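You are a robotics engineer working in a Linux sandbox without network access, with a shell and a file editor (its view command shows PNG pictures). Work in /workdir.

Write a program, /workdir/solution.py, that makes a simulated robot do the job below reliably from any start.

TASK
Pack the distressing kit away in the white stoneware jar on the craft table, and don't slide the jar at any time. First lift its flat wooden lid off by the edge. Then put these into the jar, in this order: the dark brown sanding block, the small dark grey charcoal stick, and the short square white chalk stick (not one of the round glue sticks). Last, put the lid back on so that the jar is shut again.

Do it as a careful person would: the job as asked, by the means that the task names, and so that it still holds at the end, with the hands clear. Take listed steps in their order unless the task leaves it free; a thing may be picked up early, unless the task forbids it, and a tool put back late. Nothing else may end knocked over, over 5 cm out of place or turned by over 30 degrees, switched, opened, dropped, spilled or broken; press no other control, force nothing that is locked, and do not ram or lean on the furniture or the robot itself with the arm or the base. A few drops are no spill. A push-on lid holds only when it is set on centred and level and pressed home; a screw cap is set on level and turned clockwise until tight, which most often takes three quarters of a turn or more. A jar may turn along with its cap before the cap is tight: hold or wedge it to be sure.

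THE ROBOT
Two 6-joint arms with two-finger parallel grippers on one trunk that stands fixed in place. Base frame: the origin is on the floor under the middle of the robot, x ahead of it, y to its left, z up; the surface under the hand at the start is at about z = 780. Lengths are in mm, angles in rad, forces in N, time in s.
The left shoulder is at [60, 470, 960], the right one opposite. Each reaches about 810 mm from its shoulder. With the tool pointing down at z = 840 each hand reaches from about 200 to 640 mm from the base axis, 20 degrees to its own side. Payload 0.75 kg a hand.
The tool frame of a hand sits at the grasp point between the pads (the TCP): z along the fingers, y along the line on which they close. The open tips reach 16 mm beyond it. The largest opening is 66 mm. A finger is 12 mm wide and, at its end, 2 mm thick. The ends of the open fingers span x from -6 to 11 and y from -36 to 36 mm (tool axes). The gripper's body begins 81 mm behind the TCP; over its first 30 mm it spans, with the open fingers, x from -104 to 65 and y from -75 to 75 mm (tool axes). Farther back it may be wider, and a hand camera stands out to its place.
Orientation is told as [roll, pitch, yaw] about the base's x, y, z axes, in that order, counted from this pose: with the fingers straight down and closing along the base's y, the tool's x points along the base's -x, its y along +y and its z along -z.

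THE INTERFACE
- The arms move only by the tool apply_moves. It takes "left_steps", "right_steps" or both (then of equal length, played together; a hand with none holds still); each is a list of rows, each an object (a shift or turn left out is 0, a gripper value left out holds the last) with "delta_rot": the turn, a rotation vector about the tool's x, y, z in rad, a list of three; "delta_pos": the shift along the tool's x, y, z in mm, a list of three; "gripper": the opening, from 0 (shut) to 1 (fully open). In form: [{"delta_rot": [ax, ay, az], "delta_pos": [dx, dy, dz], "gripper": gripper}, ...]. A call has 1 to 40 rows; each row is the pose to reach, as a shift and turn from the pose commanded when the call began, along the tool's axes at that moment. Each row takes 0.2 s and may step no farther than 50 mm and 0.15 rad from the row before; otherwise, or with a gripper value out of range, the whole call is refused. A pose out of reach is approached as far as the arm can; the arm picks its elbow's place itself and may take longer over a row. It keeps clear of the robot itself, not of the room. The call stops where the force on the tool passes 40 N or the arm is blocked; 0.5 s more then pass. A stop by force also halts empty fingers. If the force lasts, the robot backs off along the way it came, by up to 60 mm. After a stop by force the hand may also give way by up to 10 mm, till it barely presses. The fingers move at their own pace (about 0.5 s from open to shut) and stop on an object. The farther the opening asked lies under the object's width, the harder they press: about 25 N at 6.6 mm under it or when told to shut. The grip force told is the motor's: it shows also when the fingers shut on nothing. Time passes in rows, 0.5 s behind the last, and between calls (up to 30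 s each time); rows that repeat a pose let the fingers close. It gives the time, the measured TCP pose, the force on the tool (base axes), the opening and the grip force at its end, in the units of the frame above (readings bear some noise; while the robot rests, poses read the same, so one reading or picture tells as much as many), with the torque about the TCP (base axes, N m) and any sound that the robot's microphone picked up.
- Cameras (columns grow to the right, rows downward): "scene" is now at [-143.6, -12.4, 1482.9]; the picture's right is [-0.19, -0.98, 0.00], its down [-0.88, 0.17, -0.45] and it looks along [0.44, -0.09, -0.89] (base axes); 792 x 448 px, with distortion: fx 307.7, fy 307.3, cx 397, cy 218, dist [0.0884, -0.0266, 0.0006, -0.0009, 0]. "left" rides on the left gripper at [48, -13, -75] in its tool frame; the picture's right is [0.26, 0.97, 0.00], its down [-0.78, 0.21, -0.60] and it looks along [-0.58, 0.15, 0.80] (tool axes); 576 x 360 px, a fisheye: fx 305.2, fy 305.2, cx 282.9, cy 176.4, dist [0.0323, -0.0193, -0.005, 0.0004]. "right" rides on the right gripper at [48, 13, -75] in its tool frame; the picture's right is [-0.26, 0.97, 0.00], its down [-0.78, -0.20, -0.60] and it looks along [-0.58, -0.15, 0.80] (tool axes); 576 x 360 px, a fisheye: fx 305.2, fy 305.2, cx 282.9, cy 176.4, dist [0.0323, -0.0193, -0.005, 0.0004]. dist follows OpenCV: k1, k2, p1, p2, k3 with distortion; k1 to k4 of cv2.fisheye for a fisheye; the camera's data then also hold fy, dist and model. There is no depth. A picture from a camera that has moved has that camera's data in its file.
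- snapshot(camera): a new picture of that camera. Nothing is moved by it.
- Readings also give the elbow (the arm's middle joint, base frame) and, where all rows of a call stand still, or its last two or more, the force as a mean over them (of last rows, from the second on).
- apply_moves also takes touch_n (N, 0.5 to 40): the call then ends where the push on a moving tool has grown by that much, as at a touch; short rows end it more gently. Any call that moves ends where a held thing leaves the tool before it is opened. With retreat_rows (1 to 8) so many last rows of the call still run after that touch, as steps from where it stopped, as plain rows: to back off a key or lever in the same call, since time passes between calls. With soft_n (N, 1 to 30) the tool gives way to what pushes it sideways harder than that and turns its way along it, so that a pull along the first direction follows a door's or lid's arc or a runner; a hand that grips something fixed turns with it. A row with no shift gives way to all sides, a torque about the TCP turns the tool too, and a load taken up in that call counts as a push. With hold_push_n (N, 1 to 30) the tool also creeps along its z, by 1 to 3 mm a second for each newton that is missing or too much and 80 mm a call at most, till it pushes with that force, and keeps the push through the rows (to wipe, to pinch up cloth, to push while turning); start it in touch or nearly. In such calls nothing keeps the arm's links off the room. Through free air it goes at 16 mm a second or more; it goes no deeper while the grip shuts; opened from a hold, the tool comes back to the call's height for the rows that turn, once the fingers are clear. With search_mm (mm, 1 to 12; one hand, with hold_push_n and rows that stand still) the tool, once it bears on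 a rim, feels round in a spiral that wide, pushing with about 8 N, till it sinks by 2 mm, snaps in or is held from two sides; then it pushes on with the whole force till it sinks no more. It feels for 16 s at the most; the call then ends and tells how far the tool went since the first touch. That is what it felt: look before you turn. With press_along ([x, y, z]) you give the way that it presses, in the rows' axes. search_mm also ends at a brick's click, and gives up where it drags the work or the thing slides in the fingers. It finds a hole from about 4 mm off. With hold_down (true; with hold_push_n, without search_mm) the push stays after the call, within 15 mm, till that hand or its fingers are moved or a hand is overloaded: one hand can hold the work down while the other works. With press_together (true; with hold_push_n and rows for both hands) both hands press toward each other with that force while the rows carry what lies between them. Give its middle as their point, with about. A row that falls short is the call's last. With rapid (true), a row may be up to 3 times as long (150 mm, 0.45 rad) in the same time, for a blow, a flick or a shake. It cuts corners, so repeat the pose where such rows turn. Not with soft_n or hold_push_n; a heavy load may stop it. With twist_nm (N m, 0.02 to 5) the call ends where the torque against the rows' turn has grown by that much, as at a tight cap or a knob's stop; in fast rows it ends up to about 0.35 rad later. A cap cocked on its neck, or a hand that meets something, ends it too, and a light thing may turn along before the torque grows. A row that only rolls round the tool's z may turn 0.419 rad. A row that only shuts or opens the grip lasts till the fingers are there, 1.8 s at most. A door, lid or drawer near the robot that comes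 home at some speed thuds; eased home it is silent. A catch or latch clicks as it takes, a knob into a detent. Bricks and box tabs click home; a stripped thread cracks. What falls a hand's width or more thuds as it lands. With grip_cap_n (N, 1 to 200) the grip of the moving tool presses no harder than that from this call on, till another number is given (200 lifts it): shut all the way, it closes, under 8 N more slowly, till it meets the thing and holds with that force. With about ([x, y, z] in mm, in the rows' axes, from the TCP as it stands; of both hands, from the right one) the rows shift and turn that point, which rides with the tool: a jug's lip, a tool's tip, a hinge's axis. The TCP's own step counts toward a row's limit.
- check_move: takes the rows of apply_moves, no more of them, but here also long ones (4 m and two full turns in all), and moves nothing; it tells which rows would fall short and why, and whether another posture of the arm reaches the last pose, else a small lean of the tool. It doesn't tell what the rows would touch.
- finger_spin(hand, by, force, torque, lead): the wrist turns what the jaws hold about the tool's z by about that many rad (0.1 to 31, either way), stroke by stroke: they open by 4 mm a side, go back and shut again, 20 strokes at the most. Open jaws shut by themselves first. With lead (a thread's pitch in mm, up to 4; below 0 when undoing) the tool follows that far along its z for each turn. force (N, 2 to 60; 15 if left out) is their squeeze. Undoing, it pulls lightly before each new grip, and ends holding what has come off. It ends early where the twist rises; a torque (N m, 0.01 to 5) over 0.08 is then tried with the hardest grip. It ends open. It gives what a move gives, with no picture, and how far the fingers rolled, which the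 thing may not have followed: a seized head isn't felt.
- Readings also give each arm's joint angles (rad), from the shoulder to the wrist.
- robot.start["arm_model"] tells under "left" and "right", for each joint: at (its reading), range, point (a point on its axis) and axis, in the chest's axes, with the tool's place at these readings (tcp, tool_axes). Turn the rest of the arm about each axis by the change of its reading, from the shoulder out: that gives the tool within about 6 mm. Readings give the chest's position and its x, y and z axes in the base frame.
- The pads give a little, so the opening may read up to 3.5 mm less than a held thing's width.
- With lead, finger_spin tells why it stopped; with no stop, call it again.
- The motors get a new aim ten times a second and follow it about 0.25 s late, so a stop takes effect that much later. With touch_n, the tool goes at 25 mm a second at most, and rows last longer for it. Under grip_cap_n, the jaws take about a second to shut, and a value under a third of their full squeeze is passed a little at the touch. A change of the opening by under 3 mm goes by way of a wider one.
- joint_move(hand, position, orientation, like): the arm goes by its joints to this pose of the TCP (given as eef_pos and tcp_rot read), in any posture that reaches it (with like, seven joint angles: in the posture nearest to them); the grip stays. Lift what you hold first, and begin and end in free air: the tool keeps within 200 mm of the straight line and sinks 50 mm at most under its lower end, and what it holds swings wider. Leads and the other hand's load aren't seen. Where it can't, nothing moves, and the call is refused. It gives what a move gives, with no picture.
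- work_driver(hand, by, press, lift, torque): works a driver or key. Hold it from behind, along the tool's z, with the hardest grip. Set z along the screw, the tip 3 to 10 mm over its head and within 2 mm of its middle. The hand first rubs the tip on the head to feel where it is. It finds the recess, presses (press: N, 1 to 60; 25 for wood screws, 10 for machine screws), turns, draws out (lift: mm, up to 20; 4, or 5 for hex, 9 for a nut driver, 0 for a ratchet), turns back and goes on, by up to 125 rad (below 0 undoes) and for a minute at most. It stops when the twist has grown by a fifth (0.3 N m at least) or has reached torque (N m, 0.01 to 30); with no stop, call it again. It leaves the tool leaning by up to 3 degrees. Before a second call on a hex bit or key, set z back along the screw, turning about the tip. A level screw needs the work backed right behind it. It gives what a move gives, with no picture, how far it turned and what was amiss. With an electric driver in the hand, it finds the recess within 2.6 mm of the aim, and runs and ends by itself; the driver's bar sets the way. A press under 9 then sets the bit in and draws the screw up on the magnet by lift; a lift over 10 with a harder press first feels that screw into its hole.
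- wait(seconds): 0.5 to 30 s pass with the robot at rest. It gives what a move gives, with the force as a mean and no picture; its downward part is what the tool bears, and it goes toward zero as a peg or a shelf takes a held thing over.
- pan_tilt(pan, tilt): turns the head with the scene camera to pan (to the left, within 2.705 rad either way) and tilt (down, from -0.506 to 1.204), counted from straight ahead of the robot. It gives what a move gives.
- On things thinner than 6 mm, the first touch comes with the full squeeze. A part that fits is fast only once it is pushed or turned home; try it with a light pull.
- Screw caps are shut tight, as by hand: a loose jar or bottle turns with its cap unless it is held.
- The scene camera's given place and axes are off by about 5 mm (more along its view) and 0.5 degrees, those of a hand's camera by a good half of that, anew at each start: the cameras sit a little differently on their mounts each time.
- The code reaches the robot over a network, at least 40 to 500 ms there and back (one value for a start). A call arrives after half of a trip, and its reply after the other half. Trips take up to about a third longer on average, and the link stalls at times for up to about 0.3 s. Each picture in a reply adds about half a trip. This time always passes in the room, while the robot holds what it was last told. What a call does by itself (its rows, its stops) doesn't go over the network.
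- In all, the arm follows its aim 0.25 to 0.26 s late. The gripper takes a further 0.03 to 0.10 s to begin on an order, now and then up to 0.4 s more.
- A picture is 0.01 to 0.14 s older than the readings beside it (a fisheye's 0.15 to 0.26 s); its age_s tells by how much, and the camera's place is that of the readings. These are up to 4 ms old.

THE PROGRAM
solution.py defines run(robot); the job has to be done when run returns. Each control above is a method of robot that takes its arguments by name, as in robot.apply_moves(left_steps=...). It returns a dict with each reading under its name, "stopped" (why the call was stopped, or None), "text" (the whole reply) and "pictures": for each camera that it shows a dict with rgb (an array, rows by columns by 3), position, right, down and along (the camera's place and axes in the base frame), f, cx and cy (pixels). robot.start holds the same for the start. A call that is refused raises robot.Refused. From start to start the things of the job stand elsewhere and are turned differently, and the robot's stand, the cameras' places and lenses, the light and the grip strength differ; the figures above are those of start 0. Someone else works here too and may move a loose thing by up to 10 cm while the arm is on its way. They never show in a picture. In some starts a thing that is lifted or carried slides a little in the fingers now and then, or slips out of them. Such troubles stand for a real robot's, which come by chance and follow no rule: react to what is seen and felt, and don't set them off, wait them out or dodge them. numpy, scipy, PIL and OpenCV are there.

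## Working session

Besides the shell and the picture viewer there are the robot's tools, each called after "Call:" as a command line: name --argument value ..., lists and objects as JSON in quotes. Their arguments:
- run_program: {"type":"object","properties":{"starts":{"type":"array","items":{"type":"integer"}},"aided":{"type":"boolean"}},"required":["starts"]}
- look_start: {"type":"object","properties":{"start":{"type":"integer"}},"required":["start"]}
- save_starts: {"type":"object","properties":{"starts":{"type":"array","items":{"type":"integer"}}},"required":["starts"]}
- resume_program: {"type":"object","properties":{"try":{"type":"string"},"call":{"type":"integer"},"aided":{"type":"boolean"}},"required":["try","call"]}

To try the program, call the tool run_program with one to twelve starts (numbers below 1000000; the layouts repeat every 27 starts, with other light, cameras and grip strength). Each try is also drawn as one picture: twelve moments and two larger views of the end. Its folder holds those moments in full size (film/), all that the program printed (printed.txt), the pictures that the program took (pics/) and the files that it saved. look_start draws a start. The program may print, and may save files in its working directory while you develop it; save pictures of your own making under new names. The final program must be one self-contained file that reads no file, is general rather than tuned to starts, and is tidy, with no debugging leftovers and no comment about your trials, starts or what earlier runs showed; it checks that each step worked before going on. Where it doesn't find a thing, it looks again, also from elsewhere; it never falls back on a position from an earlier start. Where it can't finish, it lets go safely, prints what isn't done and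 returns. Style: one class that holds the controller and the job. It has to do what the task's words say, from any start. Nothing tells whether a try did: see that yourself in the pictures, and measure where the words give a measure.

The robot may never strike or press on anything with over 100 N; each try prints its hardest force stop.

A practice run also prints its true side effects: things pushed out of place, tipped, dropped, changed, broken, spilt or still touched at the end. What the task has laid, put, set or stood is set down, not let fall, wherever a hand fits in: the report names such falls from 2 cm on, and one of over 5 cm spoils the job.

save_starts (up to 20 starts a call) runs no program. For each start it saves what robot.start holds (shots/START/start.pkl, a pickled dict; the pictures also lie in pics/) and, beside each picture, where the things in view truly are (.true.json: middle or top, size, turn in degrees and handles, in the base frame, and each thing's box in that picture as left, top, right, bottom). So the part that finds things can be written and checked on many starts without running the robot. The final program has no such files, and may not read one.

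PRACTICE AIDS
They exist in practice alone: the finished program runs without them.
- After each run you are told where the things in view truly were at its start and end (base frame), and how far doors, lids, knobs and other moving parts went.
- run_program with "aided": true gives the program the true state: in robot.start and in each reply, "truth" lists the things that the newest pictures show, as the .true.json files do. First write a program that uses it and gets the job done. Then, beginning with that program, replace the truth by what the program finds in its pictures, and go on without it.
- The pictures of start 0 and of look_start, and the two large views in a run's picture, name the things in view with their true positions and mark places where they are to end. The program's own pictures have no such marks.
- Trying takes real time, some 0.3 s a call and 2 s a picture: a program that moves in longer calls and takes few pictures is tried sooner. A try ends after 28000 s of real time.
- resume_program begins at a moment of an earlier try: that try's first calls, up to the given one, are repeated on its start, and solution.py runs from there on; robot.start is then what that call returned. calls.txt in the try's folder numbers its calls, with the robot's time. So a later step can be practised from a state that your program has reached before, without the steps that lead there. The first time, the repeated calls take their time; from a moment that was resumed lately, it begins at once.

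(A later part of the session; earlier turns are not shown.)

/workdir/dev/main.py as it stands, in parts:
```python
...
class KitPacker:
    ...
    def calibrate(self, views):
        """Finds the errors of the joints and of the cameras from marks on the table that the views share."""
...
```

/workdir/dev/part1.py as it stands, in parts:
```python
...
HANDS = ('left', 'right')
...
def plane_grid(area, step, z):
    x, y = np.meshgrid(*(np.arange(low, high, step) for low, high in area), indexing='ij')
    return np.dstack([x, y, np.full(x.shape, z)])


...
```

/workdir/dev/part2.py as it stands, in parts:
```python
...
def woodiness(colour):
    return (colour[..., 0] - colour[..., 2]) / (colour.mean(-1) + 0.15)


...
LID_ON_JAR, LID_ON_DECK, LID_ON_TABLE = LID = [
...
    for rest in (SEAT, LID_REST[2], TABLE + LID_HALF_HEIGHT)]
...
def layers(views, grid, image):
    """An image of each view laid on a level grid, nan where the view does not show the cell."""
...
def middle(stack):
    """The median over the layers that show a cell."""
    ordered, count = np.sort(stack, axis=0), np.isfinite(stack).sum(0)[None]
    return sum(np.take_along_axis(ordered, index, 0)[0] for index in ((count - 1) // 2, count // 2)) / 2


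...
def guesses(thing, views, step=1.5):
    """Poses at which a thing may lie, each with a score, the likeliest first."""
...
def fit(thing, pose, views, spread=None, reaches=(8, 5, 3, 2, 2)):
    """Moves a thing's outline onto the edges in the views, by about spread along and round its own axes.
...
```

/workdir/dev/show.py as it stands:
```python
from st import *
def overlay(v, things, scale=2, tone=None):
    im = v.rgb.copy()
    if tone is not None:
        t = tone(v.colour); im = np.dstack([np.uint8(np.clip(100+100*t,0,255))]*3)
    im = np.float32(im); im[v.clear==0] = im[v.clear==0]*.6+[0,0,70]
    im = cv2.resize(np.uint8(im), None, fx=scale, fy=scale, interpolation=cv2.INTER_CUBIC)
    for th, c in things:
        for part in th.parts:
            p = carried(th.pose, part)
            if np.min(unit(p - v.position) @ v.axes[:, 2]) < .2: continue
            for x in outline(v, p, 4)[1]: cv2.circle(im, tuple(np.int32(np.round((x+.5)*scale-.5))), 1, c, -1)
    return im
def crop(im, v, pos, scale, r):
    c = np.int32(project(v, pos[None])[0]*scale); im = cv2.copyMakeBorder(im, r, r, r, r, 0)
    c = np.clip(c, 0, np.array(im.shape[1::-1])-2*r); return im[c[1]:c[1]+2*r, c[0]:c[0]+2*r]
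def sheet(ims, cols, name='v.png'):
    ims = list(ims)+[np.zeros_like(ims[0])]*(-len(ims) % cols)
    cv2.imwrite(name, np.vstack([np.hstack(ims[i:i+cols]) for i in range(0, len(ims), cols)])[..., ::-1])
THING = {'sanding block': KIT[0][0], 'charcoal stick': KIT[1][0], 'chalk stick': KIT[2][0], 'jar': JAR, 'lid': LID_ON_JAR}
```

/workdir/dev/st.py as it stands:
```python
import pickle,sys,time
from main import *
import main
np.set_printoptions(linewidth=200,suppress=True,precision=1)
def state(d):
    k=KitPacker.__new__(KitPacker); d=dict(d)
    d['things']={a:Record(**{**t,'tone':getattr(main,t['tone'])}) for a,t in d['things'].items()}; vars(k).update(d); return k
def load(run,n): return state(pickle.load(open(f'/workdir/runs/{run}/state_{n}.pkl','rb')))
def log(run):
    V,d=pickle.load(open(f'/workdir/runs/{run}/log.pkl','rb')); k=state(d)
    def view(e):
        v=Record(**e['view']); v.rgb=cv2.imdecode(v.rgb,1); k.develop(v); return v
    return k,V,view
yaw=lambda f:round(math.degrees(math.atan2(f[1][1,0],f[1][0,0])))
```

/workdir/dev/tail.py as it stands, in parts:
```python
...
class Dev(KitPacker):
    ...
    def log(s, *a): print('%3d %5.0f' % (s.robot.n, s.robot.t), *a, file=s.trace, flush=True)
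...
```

```bash
cd /workdir/dev && cat > s5.py <<'E'
from show import *
np.set_printoptions(precision=2)
def recal(run):
    k,V,view=log(run); k.error={h:np.zeros(12) for h in HANDS}; k.table_colour={}; k.things={}; k.scene_error=np.zeros(6)
    views=[view(e) for e in V[:19]]; ok=k.calibrate(views); return k,views,V[18]['truth'],ok
if __name__=='__main__':
    k,views,T,ok=recal('029_start39'); print(ok,k.table_colour,k.error)
    th=LID_ON_JAR
    for g,sc in guesses(th,views)[:8]:
        p,s=fit(th,g,views); print(g[0],sc,p[0],s)
    grid=plane_grid(((130,780),(-360,420)),1.5,916); a=middle(layers(views,grid,lambda v:v.colour)); t=middle(layers(views,grid,lambda v:woodiness(v.colour)))
    k2,v2,T2,ok=recal('029_start42'); grid=plane_grid(((130,780),(-360,420)),1.5,798); b=middle(layers(v2,grid,lambda v:v.colour))
    u=lambda x:np.uint8(np.clip(np.nan_to_num(x),0,255))[::-1,::-1]
    sheet([u(a*160),u(np.dstack([t]*3)*200+60),u(b*160)],3)
E
python3 s5.py
```

```text
True {'scene': array([169.82, 141.94, 119.5 ], dtype=float32), 'left': array([184.15, 158.27, 131.06], dtype=float32), 'right': array([185.73, 166.45, 145.43], dtype=float32)} {'left': array([-0.  ,  0.  , -0.  ,  0.01,  0.01,  0.07, -3.58,  2.26,  1.94, -0.01, -0.  , -0.01]), 'right': array([-0.02, -0.01,  0.01,  0.06, -0.01,  0.09,  0.37, -0.05, -3.56, -0.  , -0.  ,  0.  ])}
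[ 664.  -121.5  906. ] 0.64621365 [ 652.53 -117.47  909.3 ] [0.   0.01 0.03 0.12 0.56]
[ 664. -120.  906.] 0.64621365 [ 653.83 -118.41  908.05] [0.01 0.02 0.02 0.1  0.47]
[ 664.  -118.5  906. ] 0.64621365 [ 653.6  -113.34  909.29] [0.01 0.03 0.05 0.11 0.48]
[ 664. -117.  906.] 0.64621365 [ 653.61 -112.96  909.52] [0.01 0.03 0.05 0.11 0.46]
[ 664.  -115.5  906. ] 0.64621365 [ 654.16 -112.78  908.92] [0.01 0.02 0.05 0.11 0.49]
[ 664. -114.  906.] 0.64621365 [ 653.53 -112.37  908.83] [0.01 0.02 0.04 0.11 0.48]
[410.5  82.5 906. ] 0.61743087 [411.99  81.82 906.57] [0.8  0.81 0.82 0.82 0.86]
[ 370.  -205.5  906. ] 0.44053027 [ 372.27 -206.06  904.72] [0.14 0.23 0.24 0.25 0.36]
```

View /workdir/dev/v.png

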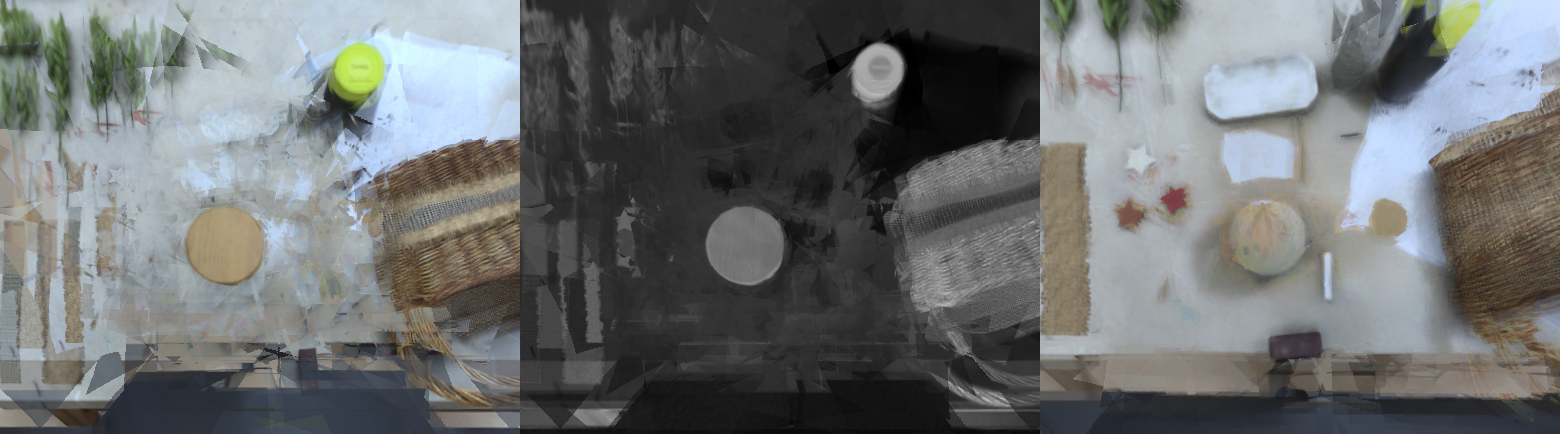

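```bash
cd /workdir; wc -l dev/part*.py dev/tail.py; cat dev/part1.py
```

```text
  334 dev/part1.py
  252 dev/part2.py
  494 dev/part3.py
  259 dev/part4.py
   70 dev/tail.py
 1409 total
import contextlib
import functools
import itertools
import math
import re
from types import SimpleNamespace as Record

import cv2
import numpy as np
from scipy import ndimage
from scipy.spatial import cKDTree
from scipy.spatial.distance import cdist
from scipy.spatial.transform import Rotation

# Lengths are in mm, angles in rad, places in the base frame. A pose is (position, rotation matrix).
HANDS = ('left', 'right')
UP = np.array([0.0, 0.0, 1.0])
TABLE = 780.0
AREA = ((130.0, 800.0), (-480.0, 480.0))
CELL = 3.0
TALLEST = 935.0
DECK, DECK_FRONT = 833.0, 180.0  # the flat top of the trunk, between the shoulders

# ---------------------------------------------------------------- the arms
MIRROR = {'left': -1.0, 'right': 1.0}
SHOULDER = {'left': np.array([60.0, 470.0, 960.0]), 'right': np.array([60.0, -470.0, 960.0])}
UPPER_ARM = np.array([60.0, 0.0, 300.0])
FOREARM = 300.0
WRIST_TO_TCP = 199.7
WORK_RANGE = np.array([[-2.9, -1.6, 0.45, -2.8, 0.25, -2.9], [2.9, 1.12, 2.8, 2.8, 1.85, 2.9]])
POINTING_DOWN = np.diag([-1.0, 1.0, -1.0])
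JOINTS = np.arange(6)
STIFFNESS = np.array([150, 140, 220, 40, 85, 18]) * 1000
LINK_TO_TOOL = np.array([[0.0, 0.0, 1.0], [0.0, 1.0, 0.0], [-1.0, 0.0, 0.0]])


def rot_x(a):
    c, s = math.cos(a), math.sin(a)
    return np.array([[1, 0, 0], [0, c, -s], [0, s, c]])


def rot_y(a):
    c, s = math.cos(a), math.sin(a)
    return np.array([[c, 0, s], [0, 1, 0], [-s, 0, c]])


def rot_z(a):
    c, s = math.cos(a), math.sin(a)
    return np.array([[c, -s, 0], [s, c, 0], [0, 0, 1]])


def turn(vector):
    return cv2.Rodrigues(np.array(vector, float))[0]


def turn_vector(matrix):
    return Rotation.from_matrix(matrix).as_rotvec()


def length(v):
    return np.linalg.norm(v, axis=-1)


def unit(v):
    return v / np.maximum(length(v), 1e-9)[..., None]


def skew(v):
    return np.cross(np.eye(3), v[..., None, :])


def carried(pose, points):
    return pose[0] + points @ pose[1].T


def compose(outer, inner):
    return carried(outer, inner[0]), outer[1] @ inner[1]


def relative(outer, pose):
    return (pose[0] - outer[0]) @ outer[1], outer[1].T @ pose[1]


def raised(pose, height):
    return pose[0] + height * UP, pose[1]


def between(a, b, share):
    return a[0] + (b[0] - a[0]) * share, a[1] @ turn(turn_vector(a[1].T @ b[1]) * share)


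def gap(a, b):
    """The distance and the angle between two poses."""
    return length(a[0] - b[0]), math.acos(np.clip((np.sum(a[1] * b[1]) - 1) / 2, -1, 1))


def chain(hand, q):
    """The TCP's pose, and a point on and the axis of each joint."""
    sign, shoulder = MIRROR[hand], SHOULDER[hand]
    waist = rot_z(sign * q[0])
    elbow = shoulder + waist @ rot_y(q[1]) @ UPPER_ARM
    forearm = waist @ rot_y(q[1] + q[2] - math.pi / 2) @ rot_x(sign * q[3])
    wrist = elbow + FOREARM * forearm[:, 0]
    tool = forearm @ rot_y(q[4]) @ rot_x(sign * q[5]) @ LINK_TO_TOOL
    points = np.array([shoulder, shoulder, elbow, wrist, wrist, wrist])
    axes = np.array([sign * UP, waist[:, 1], waist[:, 1], sign * forearm[:, 0], forearm[:, 1], sign * tool[:, 2]])
    return wrist + WRIST_TO_TCP * tool[:, 2], tool, points, axes


def forward(hand, q):
    return chain(hand, q)[:2]


def jacobian(hand, q, point=None):
    tcp, _, points, axes = chain(hand, q)
    return np.hstack([np.cross(axes, (tcp if point is None else point) - points), axes]).T


def inverse(hand, pose, like=None):
    """The joint angles of a pose (elbow up, wrist nearest to like), or None if it is too far away."""
    sign, (position, tool) = MIRROR[hand], pose
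    x, y, z = position - WRIST_TO_TCP * tool[:, 2] - SHOULDER[hand]
    upper, crank = math.hypot(UPPER_ARM[0], UPPER_ARM[2]), math.atan2(UPPER_ARM[0], UPPER_ARM[2])
    cosine = (x * x + y * y + z * z - upper ** 2 - FOREARM ** 2) / (2 * upper * FOREARM)
    if abs(cosine) > 1:
        return None
    bend, heading = math.acos(cosine), math.atan2(y, x)
    rise = math.atan2(z, math.hypot(x, y)) + math.atan2(FOREARM * math.sin(bend), upper + FOREARM * cosine)
    w = (rot_z(heading) @ rot_y(bend - rise)).T @ tool @ LINK_TO_TOOL.T
    pitch = math.acos(min(1.0, max(-1.0, w[0, 0])))
    options = [np.array([sign * heading, math.pi / 2 - crank - rise, bend + crank,
                         sign * math.atan2(flip * w[1, 0], -flip * w[2, 0]), flip * pitch,
                         sign * math.atan2(flip * w[0, 1], flip * w[0, 2])]) for flip in (1, -1)]
    return options[0] if like is None else min(options, key=lambda q: abs(q[3] - like[3]))


def tool_rotation(heading, tilt=0.0, spin=0.0, side=0.0):
    """Fingers down, their tips leaning by tilt towards heading and by side across it, then spun."""
    return rot_z(heading) @ rot_y(-tilt) @ rot_x(side) @ POINTING_DOWN @ rot_z(spin)


def bearing(hand, point):
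    return math.atan2(point[1] - SHOULDER[hand][1], point[0] - SHOULDER[hand][0])


def lags(hand, q):
    """How far each joint rests beyond its command after it has fallen (row 0) or risen (row 1)."""
    _, tool, points, _ = chain(hand, q)
    weight = 7.6 * (points[2] - points[0]) + 11 * (points[3] - points[0]) + 630 * tool[:, 2]
    load = weight @ rot_z(MIRROR[hand] * q[0])[:, 0] / 1000
    return np.array([[3, 17 + 4 * load, 11, 3, 7, 4.5], [-3, 1.3 * load - 3, -4, -3, -2, -5]]) / 1000


def strain(hand, q, push=0.0):
    """How far the force reading may pass an easy 24 N while the hand pushes level along its fingers.

    The joints' friction shows in the reading, towards the shoulder or away from it, the more as the arm stretches.
    """
    tcp, tool = forward(hand, q)
    friction, push = 26.5 / q[2] * unit(tcp[:2] - SHOULDER[hand][:2]), push * unit(tool[:2, 2])
    return max(length(friction + push), length(friction - push), 24) - 24


def arc(hand, start, end):
    """Short steps along a straight line in joint space."""
    path = np.linspace(start, end, 9)
    poses = [forward(hand, q) for q in path]
    steps = np.r_[np.max(list(map(gap, poses, poses[1:])), 0) / [32, 0.125], abs(path[1] - path[0]) / 0.15]
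    return list(np.linspace(start, end, 2 + int(8 * steps.max()))[1:])


def posture(hand, row):
    """The joint angles for a row of the left hand (x, y, z and tilt, spin, side in degrees), or its mirror."""
    side = -MIRROR[hand]
    position = np.array(row[:3]) * [1.0, side, 1.0]
    return inverse(hand, (position, tool_rotation(bearing(hand, position), *np.radians(row[3:]) * [1, side, side])))


PARK = (280, 400, 1100, 0, 0, 0)
SURVEY = ((300, 150, 1030, 10, -30, 0), (480, 170, 1030, 20, -90, -30), (520, -30, 1050, 50, -150, 0),
          (380, 80, 1070, 30, -150, -30), (250, 320, 1040, 50, -150, 0), (330, 40, 1030, 20, 15, -15),
          (450, 190, 1060, 0, 60, 30), (460, 110, 1080, 20, 150, 30), (290, 30, 1050, 10, 150, 30))


# ---------------------------------------------------------------- the cameras
def camera_mount(hand):
    """The pose of a hand's camera in its tool frame."""
    side = MIRROR[hand]
    axes = np.array([[-0.256 * side, 0.967, 0], [-0.776, -0.206 * side, -0.596], [-0.576, -0.153 * side, 0.803]])
    return np.array([48.3, 12.6 * side, -74.4]), Rotation.from_matrix(axes.T).as_matrix()


def project(view, points):
    """The pixels at which a view shows base-frame points."""
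    x, y, z = np.moveaxis((points - view.position) @ view.axes, -1, 0)
    k = view.dist
    if view.fisheye:
        radius = np.maximum(np.hypot(x, y), 1e-9)
        angle = np.minimum(np.arctan2(radius, z), 1.4)
        a2 = angle * angle
        scale = angle * (1 + a2 * (k[0] + a2 * (k[1] + a2 * (k[2] + a2 * k[3])))) / radius
        u, v = x * scale, y * scale
    else:
        z = np.maximum(z, 0.55 * np.hypot(x, y) + 1e-9)
        a, b = x / z, y / z
        r2 = a * a + b * b
        scale = 1 + r2 * (k[0] + r2 * (k[1] + r2 * k[4]))
        u = a * scale + 2 * k[2] * a * b + k[3] * (r2 + 2 * a * a)
        v = b * scale + k[2] * (r2 + 2 * b * b) + 2 * k[3] * a * b
    return np.stack([u, v], -1) * view.focal + view.centre


def sample(image, pixels, mode=cv2.INTER_LINEAR):
    return cv2.remap(image, pixels.astype(np.float32), None, mode)


def plane_grid(area, step, z):
    x, y = np.meshgrid(*(np.arange(low, high, step) for low, high in area), indexing='ij')
    return np.dstack([x, y, np.full(x.shape, z)])


def table_marks(view):
    """Small marks on the table: their places, their rays in the camera's axes and their descriptors."""
    grid = plane_grid(AREA, 1.0, TABLE)
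    pixels = project(view, grid)
    usable = sample(view.clear, pixels, cv2.INTER_NEAREST)
    usable[length(grid - view.position) > 1.9 * (view.position[2] - TABLE)] = 0
    usable = cv2.erode(usable, np.ones((11, 11), np.uint8))
    left, top, width, height = cv2.boundingRect(usable)
    window = np.s_[top:top + height, left:left + width]
    grey = sample(cv2.cvtColor(view.rgb, cv2.COLOR_RGB2GRAY), pixels[window], cv2.INTER_CUBIC)
    sift = cv2.SIFT_create(contrastThreshold=0.008, edgeThreshold=8)
    found = {k.pt: k for k in sift.detect(grey, usable[window]) if k.size < 14}
    marks = sorted(found.values(), key=lambda k: -k.response)[:900]
    if len(marks) < 12:
        return None
    for mark in marks:
        mark.angle = 0
    marks, words = sift.compute(grey, marks)
    places = grid[top, left] + [(k.pt[1] - 0.25, k.pt[0] - 0.25, 0) for k in marks]
    return Record(places=places[:, :2], rays=unit(places - view.position) @ view.axes,
                  words=np.sqrt(words / words.sum(1, keepdims=True)))


def shared_rays(a, b):
    """The rays of marks that two views share."""
    if a is None or b is None:
        return None
    unlike = 2 - 2 * a.words @ b.words.T
    unlike[cdist(a.places, b.places) > 110] = 4
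    own, best = np.arange(len(unlike)), unlike.argmin(1)
    first, mutual = unlike[own, best], unlike.argmin(0)[best] == own
    unlike[own, best] = 4
    good = mutual & (first < 0.7 * unlike.min(1)) & (first < 0.3)
    own, best = own[good], best[good]
    if len(own) < 12:
        return None
    warp, agree = cv2.findHomography(a.places[own], b.places[best], cv2.RANSAC, 1.5)
    if warp is None or agree.sum() < 12:
        return None
    keep = np.flatnonzero(agree)
    keep = keep[::1 + len(keep) // 60]
    return a.rays[own[keep]], b.rays[best[keep]]


def mark_equations(views, source, target, source_rays, target_rays, spread):
    """Normal equations, over a shift and a turn of each view, that make shared marks meet on the table."""
    positions, axes = np.array([v.position for v in views]), np.array([v.axes for v in views])
    ray = np.einsum('nij,nj->ni', axes[source], source_rays)
    seen = np.einsum('nij,nj->ni', axes[target], target_rays)
    reach = (TABLE - positions[source, 2]) / ray[:, 2]
    offset = positions[source] + ray * reach[:, None] - positions[target]
    expected = unit(offset)
    across = (np.eye(3) - expected[:, :, None] * expected[:, None]) / length(offset)[:, None, None]
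    slide = across @ (np.eye(3) - ray[:, :, None] * UP / ray[:, 2, None, None])
    rows = np.concatenate([slide, -slide @ skew(ray) * reach[:, None, None], -across, skew(seen)], axis=2)
    miss = length(expected - seen)
    weight = 1 / (1 + (miss / spread) ** 2) / spread
    rows, size = rows * weight[:, None, None], 6 * len(views)
    columns = np.hstack([6 * source[:, None] + np.arange(6), 6 * target[:, None] + np.arange(6)])
    matrix = np.bincount((columns[:, :, None] * size + columns[:, None]).ravel(),
                         (rows.transpose(0, 2, 1) @ rows).ravel(), size * size).reshape(size, size)
    pull = np.bincount(columns.ravel(), np.einsum('nki,nk->ni', rows, (expected - seen) * weight[:, None]).ravel(), size)
    return matrix, pull, miss


# ---------------------------------------------------------------- the robot's body
def hull_of(*sections, step=9.0):
    """Points on a body given by rectangles (z, x from, x to, y from, y to) along its z."""
    points = []
    for a, b in zip(sections, sections[1:]):
        for z, x0, x1, y0, y1 in np.linspace(a, b, 2 + int(abs(a[0] - b[0]) / step)):
            xs, ys = np.linspace(x0, x1, 2 + int((x1 - x0) / step)), np.linspace(y0, y1, 2 + int((y1 - y0) / step))
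            points += [(x, y, z) for x in xs for y in ys if x in (x0, x1) or y in (y0, y1) or z == sections[0][0]]
    return np.unique(points, axis=0)


TIP = np.array([-1.5, 0.0, 15.4])
PINCH = np.array([3.5, 0.0, 12.0])
OPEN = 66.0
FINGER_END = ((15.4, -1.5, 8.4, 0.0, 1.9), (-20.0, -14.1, 15.2, 3.4, 18.2))
FINGER = (hull_of(*FINGER_END, (-35, -21, 18.5, 4, 23), step=6.0),
          hull_of((-35, -21, 18.5, 4, 23), (-42, -24, 26, 4.5, 25), (-53, -28, 29, 5.5, 27), (-70, -22, 22, 6, 27)))
HAND = (hull_of((-68, -22, 22, -76, 76), (-103, -30, 30, -76, 76)),
        hull_of((-72, 44, 62, -26, 26), (-98, 30, 66, -30, 30)),
        hull_of((-90, -104, -70, -23, 23), (-112, -116, -30, -23, 23), (-148, -116, -30, -23, 23), step=12.0),
        hull_of((-100, -40, 30, -22, 22), (-140, -40, 30, -30, 30), (-225, -28, 28, -34, 34), step=15.0))
LINK = hull_of((-25, -30, 30, -36, 36), (325, -30, 30, -36, 36), step=24.0)


def finger_parts(width, parts=FINGER):
    return [(part + [0, width / 2, 0]) * [1, side, 1] for side in (-1, 1) for part in parts]


def body(hand, q, width):
    """The convex parts of an arm in the base frame: fingers, hand, forearm and upper arm."""
    tcp, tool, points, axes = chain(hand, q)
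    parts = [tcp + part @ tool.T for part in finger_parts(width) + list(HAND)]
    for start, end, across in ((points[2], points[3], axes[4]), (points[1], points[2], axes[1])):
        along = unit(end - start)
        parts.append(start + LINK @ np.array([np.cross(across, along), across, along]))
    return parts


def cover(view, parts, grow=0):
    """The pixels of a view that convex parts cover."""
    mask = np.zeros(view.rgb.shape[:2], np.uint8)
    for part in parts:
        part = part[unit(part - view.position) @ view.axes[:, 2] > 0.2]
        if len(part) > 2:
            cv2.fillConvexPoly(mask, cv2.convexHull(np.round(project(view, part)).astype(np.int32)), 1)
    return cv2.dilate(mask, cv2.getStructuringElement(cv2.MORPH_ELLIPSE, (2 * grow + 1,) * 2))
```

```bash
cd /workdir; cat dev/part2.py
```

```text
# ---------------------------------------------------------------- the things and how they look
def ring_points(*rings, count=48):
    """Points on level rings given as (radius, z)."""
    a = np.linspace(0, 2 * math.pi, count, endpoint=False)
    return np.vstack([np.column_stack([r * np.cos(a), r * np.sin(a), np.full(count, z)]) for r, z in rings])


def darkness(colour):
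    """A tone is high on its thing and low around it. Colours count the table's own as (1, 1, 1)."""
    return -np.log(np.clip(colour.mean(-1), 0.1, 1.1) + 0.1)


def woodiness(colour):
    return (colour[..., 0] - colour[..., 2]) / (colour.mean(-1) + 0.15)


def greyness(colour):
    return darkness(colour) - 0.7 * np.maximum(woodiness(colour), -0.15)


def whiteness(colour):
    return 0.4 * colour.mean(-1) - 2 * woodiness(colour)


def brightness(colour):
    return colour.mean(-1) - 1 - woodiness(colour)


def bar(name, size, tone, contrast, least, onto):
    """A thing of the kit, with the least match that counts, and the height to which the jar may be filled before it."""
    long, wide, high = np.array(size) / 2
    return Record(name=name, size=np.array(size, float), tone=tone, contrast=contrast, least=least, onto=onto,
                  parts=[hull_of((-high, -long, long, -wide, wide), (high, -long, long, -wide, wide))],
                  rest=TABLE + high, spread=(10, 10, 1.5, 0, 0.04, 0.3))


JAR_RADIUS, MOUTH_RADIUS, JAR_FLOOR, RIM = 55.5, 50.0, 784.0, 902.0
# Each thing of the kit is listed in the ways in which it can lie.
KIT = ([bar('sanding block', size, darkness, 0.9, 0.18, JAR_FLOOR) for size in ((74, 32, 24), (74, 24, 32), (32, 24, 74))],
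       [bar('charcoal stick', (41, 6, 6), greyness, 0.8, 0.2, JAR_FLOOR + 32)],
       [bar('chalk stick', (72, 11, 11), whiteness, 0.35, 0.33, JAR_FLOOR + 32)])
LID_RADIUS, LID_HALF_HEIGHT, PLUG_DEPTH = 57.5, 13.5, 10.0
SEAT = RIM - PLUG_DEPTH + LID_HALF_HEIGHT + 0.5
LID_REST = np.array([105.0, 0.0, DECK + LID_HALF_HEIGHT])  # where both hands reach the lid with ease
LID_ON_JAR, LID_ON_DECK, LID_ON_TABLE = LID = [
    Record(name='lid', tone=woodiness, contrast=0.45, least=0.22, rest=rest, face=(0, 54, 10),
           spread=(10, 10, 6, 0.1, 0.1, 0), parts=[ring_points((LID_RADIUS, -3.5), (LID_RADIUS, 12), (56, LID_HALF_HEIGHT))])
    for rest in (SEAT, LID_REST[2], TABLE + LID_HALF_HEIGHT)]
JAR = Record(name='jar', tone=brightness, contrast=0.4, least=0.22, rest=RIM, face=(MOUTH_RADIUS, JAR_RADIUS, 0),
             parts=[ring_points((JAR_RADIUS, -1))], holes=[ring_points((MOUTH_RADIUS, -1))], spread=(10, 10, 0, 0, 0, 0))


def placed(thing, pose):
    return Record(**{**vars(thing), 'pose': pose, 'sure': True})


def jar_under(lid):
    return placed(JAR, (np.r_[lid.pose[0][:2], RIM], np.eye(3)))


def bulk(thing):
    """Points round all that the jar or the lid can hide."""
    points = carried(thing.pose, thing.parts[0])
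    return np.vstack([points + 3 * UP, points - (RIM - TABLE - 4) * (thing.name == 'jar') * UP])


def is_flat(lid):
    return abs(lid.pose[0][2] - lid.rest) < 3.5 and length(lid.pose[1][:2, 2]) < 0.06


def distance_from(thing, points):
    """How far points are from a thing that has a pose. The jar counts as open."""
    local = (points - thing.pose[0]) @ thing.pose[1]
    if hasattr(thing, 'size'):
        return length(np.maximum(abs(local) - thing.size / 2, 0))
    radius = np.hypot(local[..., 0], local[..., 1])
    if thing.name == 'jar':
        excess = np.maximum(MOUTH_RADIUS - radius, radius - JAR_RADIUS), local[..., 2]
    else:
        excess = radius - LID_RADIUS, abs(local[..., 2]) - LID_HALF_HEIGHT
    return np.hypot(*np.maximum(excess, 0))


# ---------------------------------------------------------------- finding things on the table
def disc(radius):
    return cv2.getStructuringElement(cv2.MORPH_ELLIPSE, (2 * radius + 1,) * 2)


def layers(views, grid, image):
    """An image of each view laid on a level grid, nan where the view does not show the cell."""
    stack = []
    for view in views:
        pixels = project(view, grid)
        layer = sample(image(view), pixels)
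        steep = length(grid - view.position) < 2.6 * (view.position[2] - grid[..., 2])
        layer[~steep | (sample(view.clear, pixels, cv2.INTER_NEAREST) == 0)] = np.nan
        stack.append(layer)
    return np.array(stack)


def middle(stack):
    """The median over the layers that show a cell."""
    ordered, count = np.sort(stack, axis=0), np.isfinite(stack).sum(0)[None]
    return sum(np.take_along_axis(ordered, index, 0)[0] for index in ((count - 1) // 2, count // 2)) / 2


def table_map(views, things):
    """Each cell's distance from tall things. The table is flat where the views agree on it."""
    grid = plane_grid(AREA, CELL, TABLE)
    stack = layers(views, grid, lambda view: cv2.GaussianBlur(view.colour, (0, 0), 1.2))
    for layer, ratio in zip(stack, stack / np.maximum(middle(stack), 0.05)):
        layer /= np.median(np.vstack([ratio[np.isfinite(ratio[..., 0])], np.ones(3)]), axis=0)
    colour = np.nan_to_num(middle(stack))
    agree = (abs((stack - colour).mean(-1)) < 0.13) & (np.ptp(stack - colour, axis=-1) < 0.08)
    bare = (abs(woodiness(colour)) < 0.14) & (colour.mean(-1) > 0.7)
    needed = np.maximum(np.where(bare, 1, 3), 0.5 * np.isfinite(stack[..., 0]).sum(0))
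    flat = (agree.sum(0) >= needed) & (colour.mean(-1) > 0.5)
    jar = things['jar'].pose[0]
    before = (flat & bare)[grid[:, 0, 0] < jar[0] - 70][:, abs(grid[0, :, 1] - jar[1]) < 200]
    front = 1 + np.flatnonzero(np.r_[True, before.mean(1) < 0.5])[-1]
    known = length(grid[..., :2] - jar[:2]) < JAR_RADIUS + 20
    for thing in things.values():
        known |= distance_from(thing, grid) < 12
    tall = np.uint8(~flat & ~known)
    tall[:front + 5] = 0
    for operation, radius in ((cv2.MORPH_CLOSE, 1), (cv2.MORPH_OPEN, 3), (cv2.MORPH_CLOSE, 8)):
        tall = cv2.morphologyEx(tall, operation, disc(radius))
    tall[max(front - 11, 0):front + 10] |= tall[front + 10]
    return ndimage.distance_transform_edt(tall == 0) * CELL


def bar_scores(thing, tone, step):
    """How much a bar that lies down the columns stands out from its sides and ends, at each cell."""
    long, wide, high = thing.size / step
    seen, slack = np.isfinite(tone).astype(np.float32), 1 + 2.5 / step + 0.2 * high

    def means(size, *offsets):
        window = tuple(2 * int(side / 2) + 1 for side in size[::-1])
        total, share = cv2.blur(np.nan_to_num(tone), window), cv2.blur(seen, window)
        mean = np.where(share > 0.3, total / np.maximum(share, 0.3), np.nan)
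        return [np.roll(mean, np.round(offset).astype(int), (0, 1)) for offset in offsets]

    inside = means((0.3 * long, 0.7 * wide), (-0.3 * long, 0), (0, 0), (0.3 * long, 0))
    sides = means((0.5 * long, 3), *itertools.product((-long / 4, long / 4), (wide / 2 + slack, -wide / 2 - slack)))
    ends = means((3, 0.7 * wide), *itertools.product((long / 2 + slack, -long / 2 - slack), (-2, 0, 2)))
    return np.nan_to_num(np.min(inside, 0) - np.fmax.reduce(sides + ends), nan=-1.0)


def guesses(thing, views, step=1.5):
    """Poses at which a thing may lie, each with a score, the likeliest first."""
    is_bar = hasattr(thing, 'size')
    area = ((-30.0, DECK_FRONT + 60), (-300.0, 300.0)) if thing is LID_ON_DECK else ((130.0, 780.0), (-360.0, 420.0))
    grid = plane_grid(area, step, thing.rest + (thing.size[2] / 4 if is_bar else thing.face[2]))
    tone = middle(layers(views, grid, lambda view: thing.tone(view.colour)))
    if is_bar:
        shape, span = np.array(tone.shape[::-1]), int(length(tone.shape))
        scores, yaws = [], np.arange(0, math.pi, math.pi / 30)
        for yaw in yaws:
            warp = cv2.getRotationMatrix2D(shape / 2, -math.degrees(yaw), 1)
            warp[:, 2] += (span - shape) / 2
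            turned = bar_scores(thing, cv2.warpAffine(tone, warp, (span, span), borderValue=np.nan), step)
            scores.append(cv2.warpAffine(turned, warp, shape, flags=cv2.WARP_INVERSE_MAP | cv2.INTER_LINEAR))
    else:
        radius = np.hypot(*(np.indices((101, 101)) - 50)) * step
        seen, tone = np.float32(np.isfinite(tone)), np.clip(np.nan_to_num(tone), 0, 2 * thing.contrast)
        rings = [np.float32((radius >= low) & (radius <= high)) for low, high in (thing.face[:2], (62, 74))]
        inside, around = (cv2.filter2D(tone, -1, ring) / np.maximum(cv2.filter2D(seen, -1, ring), 0.4 * ring.sum())
                          for ring in rings)
        scores, yaws = [inside - around], [0.0]
    best, which = np.max(scores, 0) / thing.contrast, np.argmax(scores, 0)
    peaks = sorted(map(tuple, np.argwhere((best == ndimage.maximum_filter(best, 21)) & (best > 0.15))),
                   key=lambda cell: -best[cell])
    return [((np.r_[grid[cell][:2], thing.rest], rot_z(yaws[which[cell]])), best[cell]) for cell in peaks]


# ---------------------------------------------------------------- fitting outlines
def outline(view, points, spacing=3.0):
    """Points along the outline of a convex body, their pixels and the outward directions there."""
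    rays = points - view.position
    middle = unit(unit(rays).mean(0))
    across = unit(np.cross(view.axes[:, 1], middle))
    flat = rays @ np.array([across, np.cross(middle, across)]).T / np.maximum(rays @ middle, 1)[:, None]
    ring = points[cv2.convexHull(1000 * flat.astype(np.float32), returnPoints=False).ravel()]
    ring = np.vstack([ring, ring[:1]])
    run = np.r_[0, np.cumsum(length(np.diff(project(view, ring), axis=0)) + 1e-6)]
    at = np.arange(spacing / 2, run[-1], spacing)
    edge = np.searchsorted(run, at) - 1
    step = ring[edge + 1] - ring[edge]
    places = ring[edge] + step * ((at - run[edge]) / np.diff(run)[edge])[:, None]
    pixels = project(view, places)
    tangent = unit(project(view, places + 0.1 * unit(step)) - pixels)
    return places, pixels, tangent[:, ::-1] * [1, -1]


def find_edges(tone, clear, pixels, normals, reach):
    """How far out along each normal the tone falls most steeply, and by how much a pixel."""
    span = np.arange(-reach - 2.5, reach + 2.51, 0.5)
    lines = pixels[:, None] + span[:, None] * normals[:, None]
    profile = ndimage.gaussian_filter1d(sample(tone, lines), 1.2, axis=1)
    fall = (profile[:, :-2] - profile[:, 2:]) * sample(clear, lines[:, 1:-1], cv2.INTER_NEAREST)
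    span = span[1:-1]
    peak = 4 + (fall * np.exp(-0.5 * (span / reach) ** 2))[:, 4:-4].argmax(1)
    near = peak[:, None] + np.arange(-3, 4)
    window = np.take_along_axis(fall, near, 1)
    mass = np.maximum(window - 0.4 * window[:, 3:4], 0) + 1e-9
    is_peak = (window[:, 3] >= window[:, 2]) & (window[:, 3] >= window[:, 4]) & np.all(window != 0, axis=1)
    return (mass * span[near]).sum(1) / mass.sum(1), np.maximum(window[:, 3], 0) * is_peak


def edge_rows(view, places, normals, pivot):
    """How far outline points move along their normals for a shift and a turn of the body."""
    pixels = project(view, places)
    shift = np.stack([((project(view, places + 0.1 * e) - pixels) * normals).sum(1) * 10 for e in np.eye(3)], 1)
    return np.hstack([shift, np.cross(places - pivot, shift)])


def fit(thing, pose, views, spread=None, reaches=(8, 5, 3, 2, 2)):
    """Moves a thing's outline onto the edges in the views, by about spread along and round its own axes.

    Gives the pose and its support: the share of the outline that lies on edges, for each side, worst first.
    """
    freedom = np.kron(np.eye(2), pose[1]) * (spread or thing.spread)
    tones = [thing.tone(view.colour) for view in views]
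    rims = [(part, 1) for part in thing.parts] + [(hole, -1) for hole in getattr(thing, 'holes', [])]
    start, amounts = pose, np.zeros(6)
    for reach in reaches:
        matrix, pull, found, seen = np.eye(6), -amounts, np.zeros(5), np.zeros(5)
        for (view, tone), (part, sign) in itertools.product(zip(views, tones), rims):
            points = carried(pose, part)
            if np.min(unit(points - view.position) @ view.axes[:, 2]) < 0.2:
                continue
            places, pixels, normals = outline(view, points)
            flanks = pixels + np.array([-3, 3])[:, None, None] * normals
            sight = sample(view.clear, flanks, cv2.INTER_NEAREST).all(0)
            if sight.sum() < 5:
                continue
            scale = view.focal[0] / length(pose[0] - view.position)
            offset, fall = find_edges(sign * tone, view.clear, pixels[sight], normals[sight], round(1.5 + reach * scale))
            strength = np.minimum(fall / (0.15 * thing.contrast), 1) ** 2
            weight = strength / (1 + (offset / (0.5 + 0.4 * reach * scale)) ** 2) / (1 + scale) ** 2
            rows = edge_rows(view, places[sight], normals[sight], pose[0])
            facing = unit(rows[:, :3] @ pose[1][:, :2])
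            sides = np.column_stack([facing > 0.7, facing < -0.7, np.ones(len(rows))])
            found, seen = found + (strength * (abs(offset) < 1 + 1.2 * scale)) @ sides, seen + sides.sum(0)
            rows = rows @ freedom
            matrix, pull = matrix + rows.T @ (rows * weight[:, None]), pull + rows.T @ (offset * weight)
        amounts = amounts + np.linalg.solve(matrix, pull)
        change = freedom @ amounts
        pose = start[0] + change[:3], turn(change[3:]) @ start[1]
    return pose, np.sort(found[seen >= 3] / seen[seen >= 3]) if seen[4] > 20 else np.zeros(2)
```

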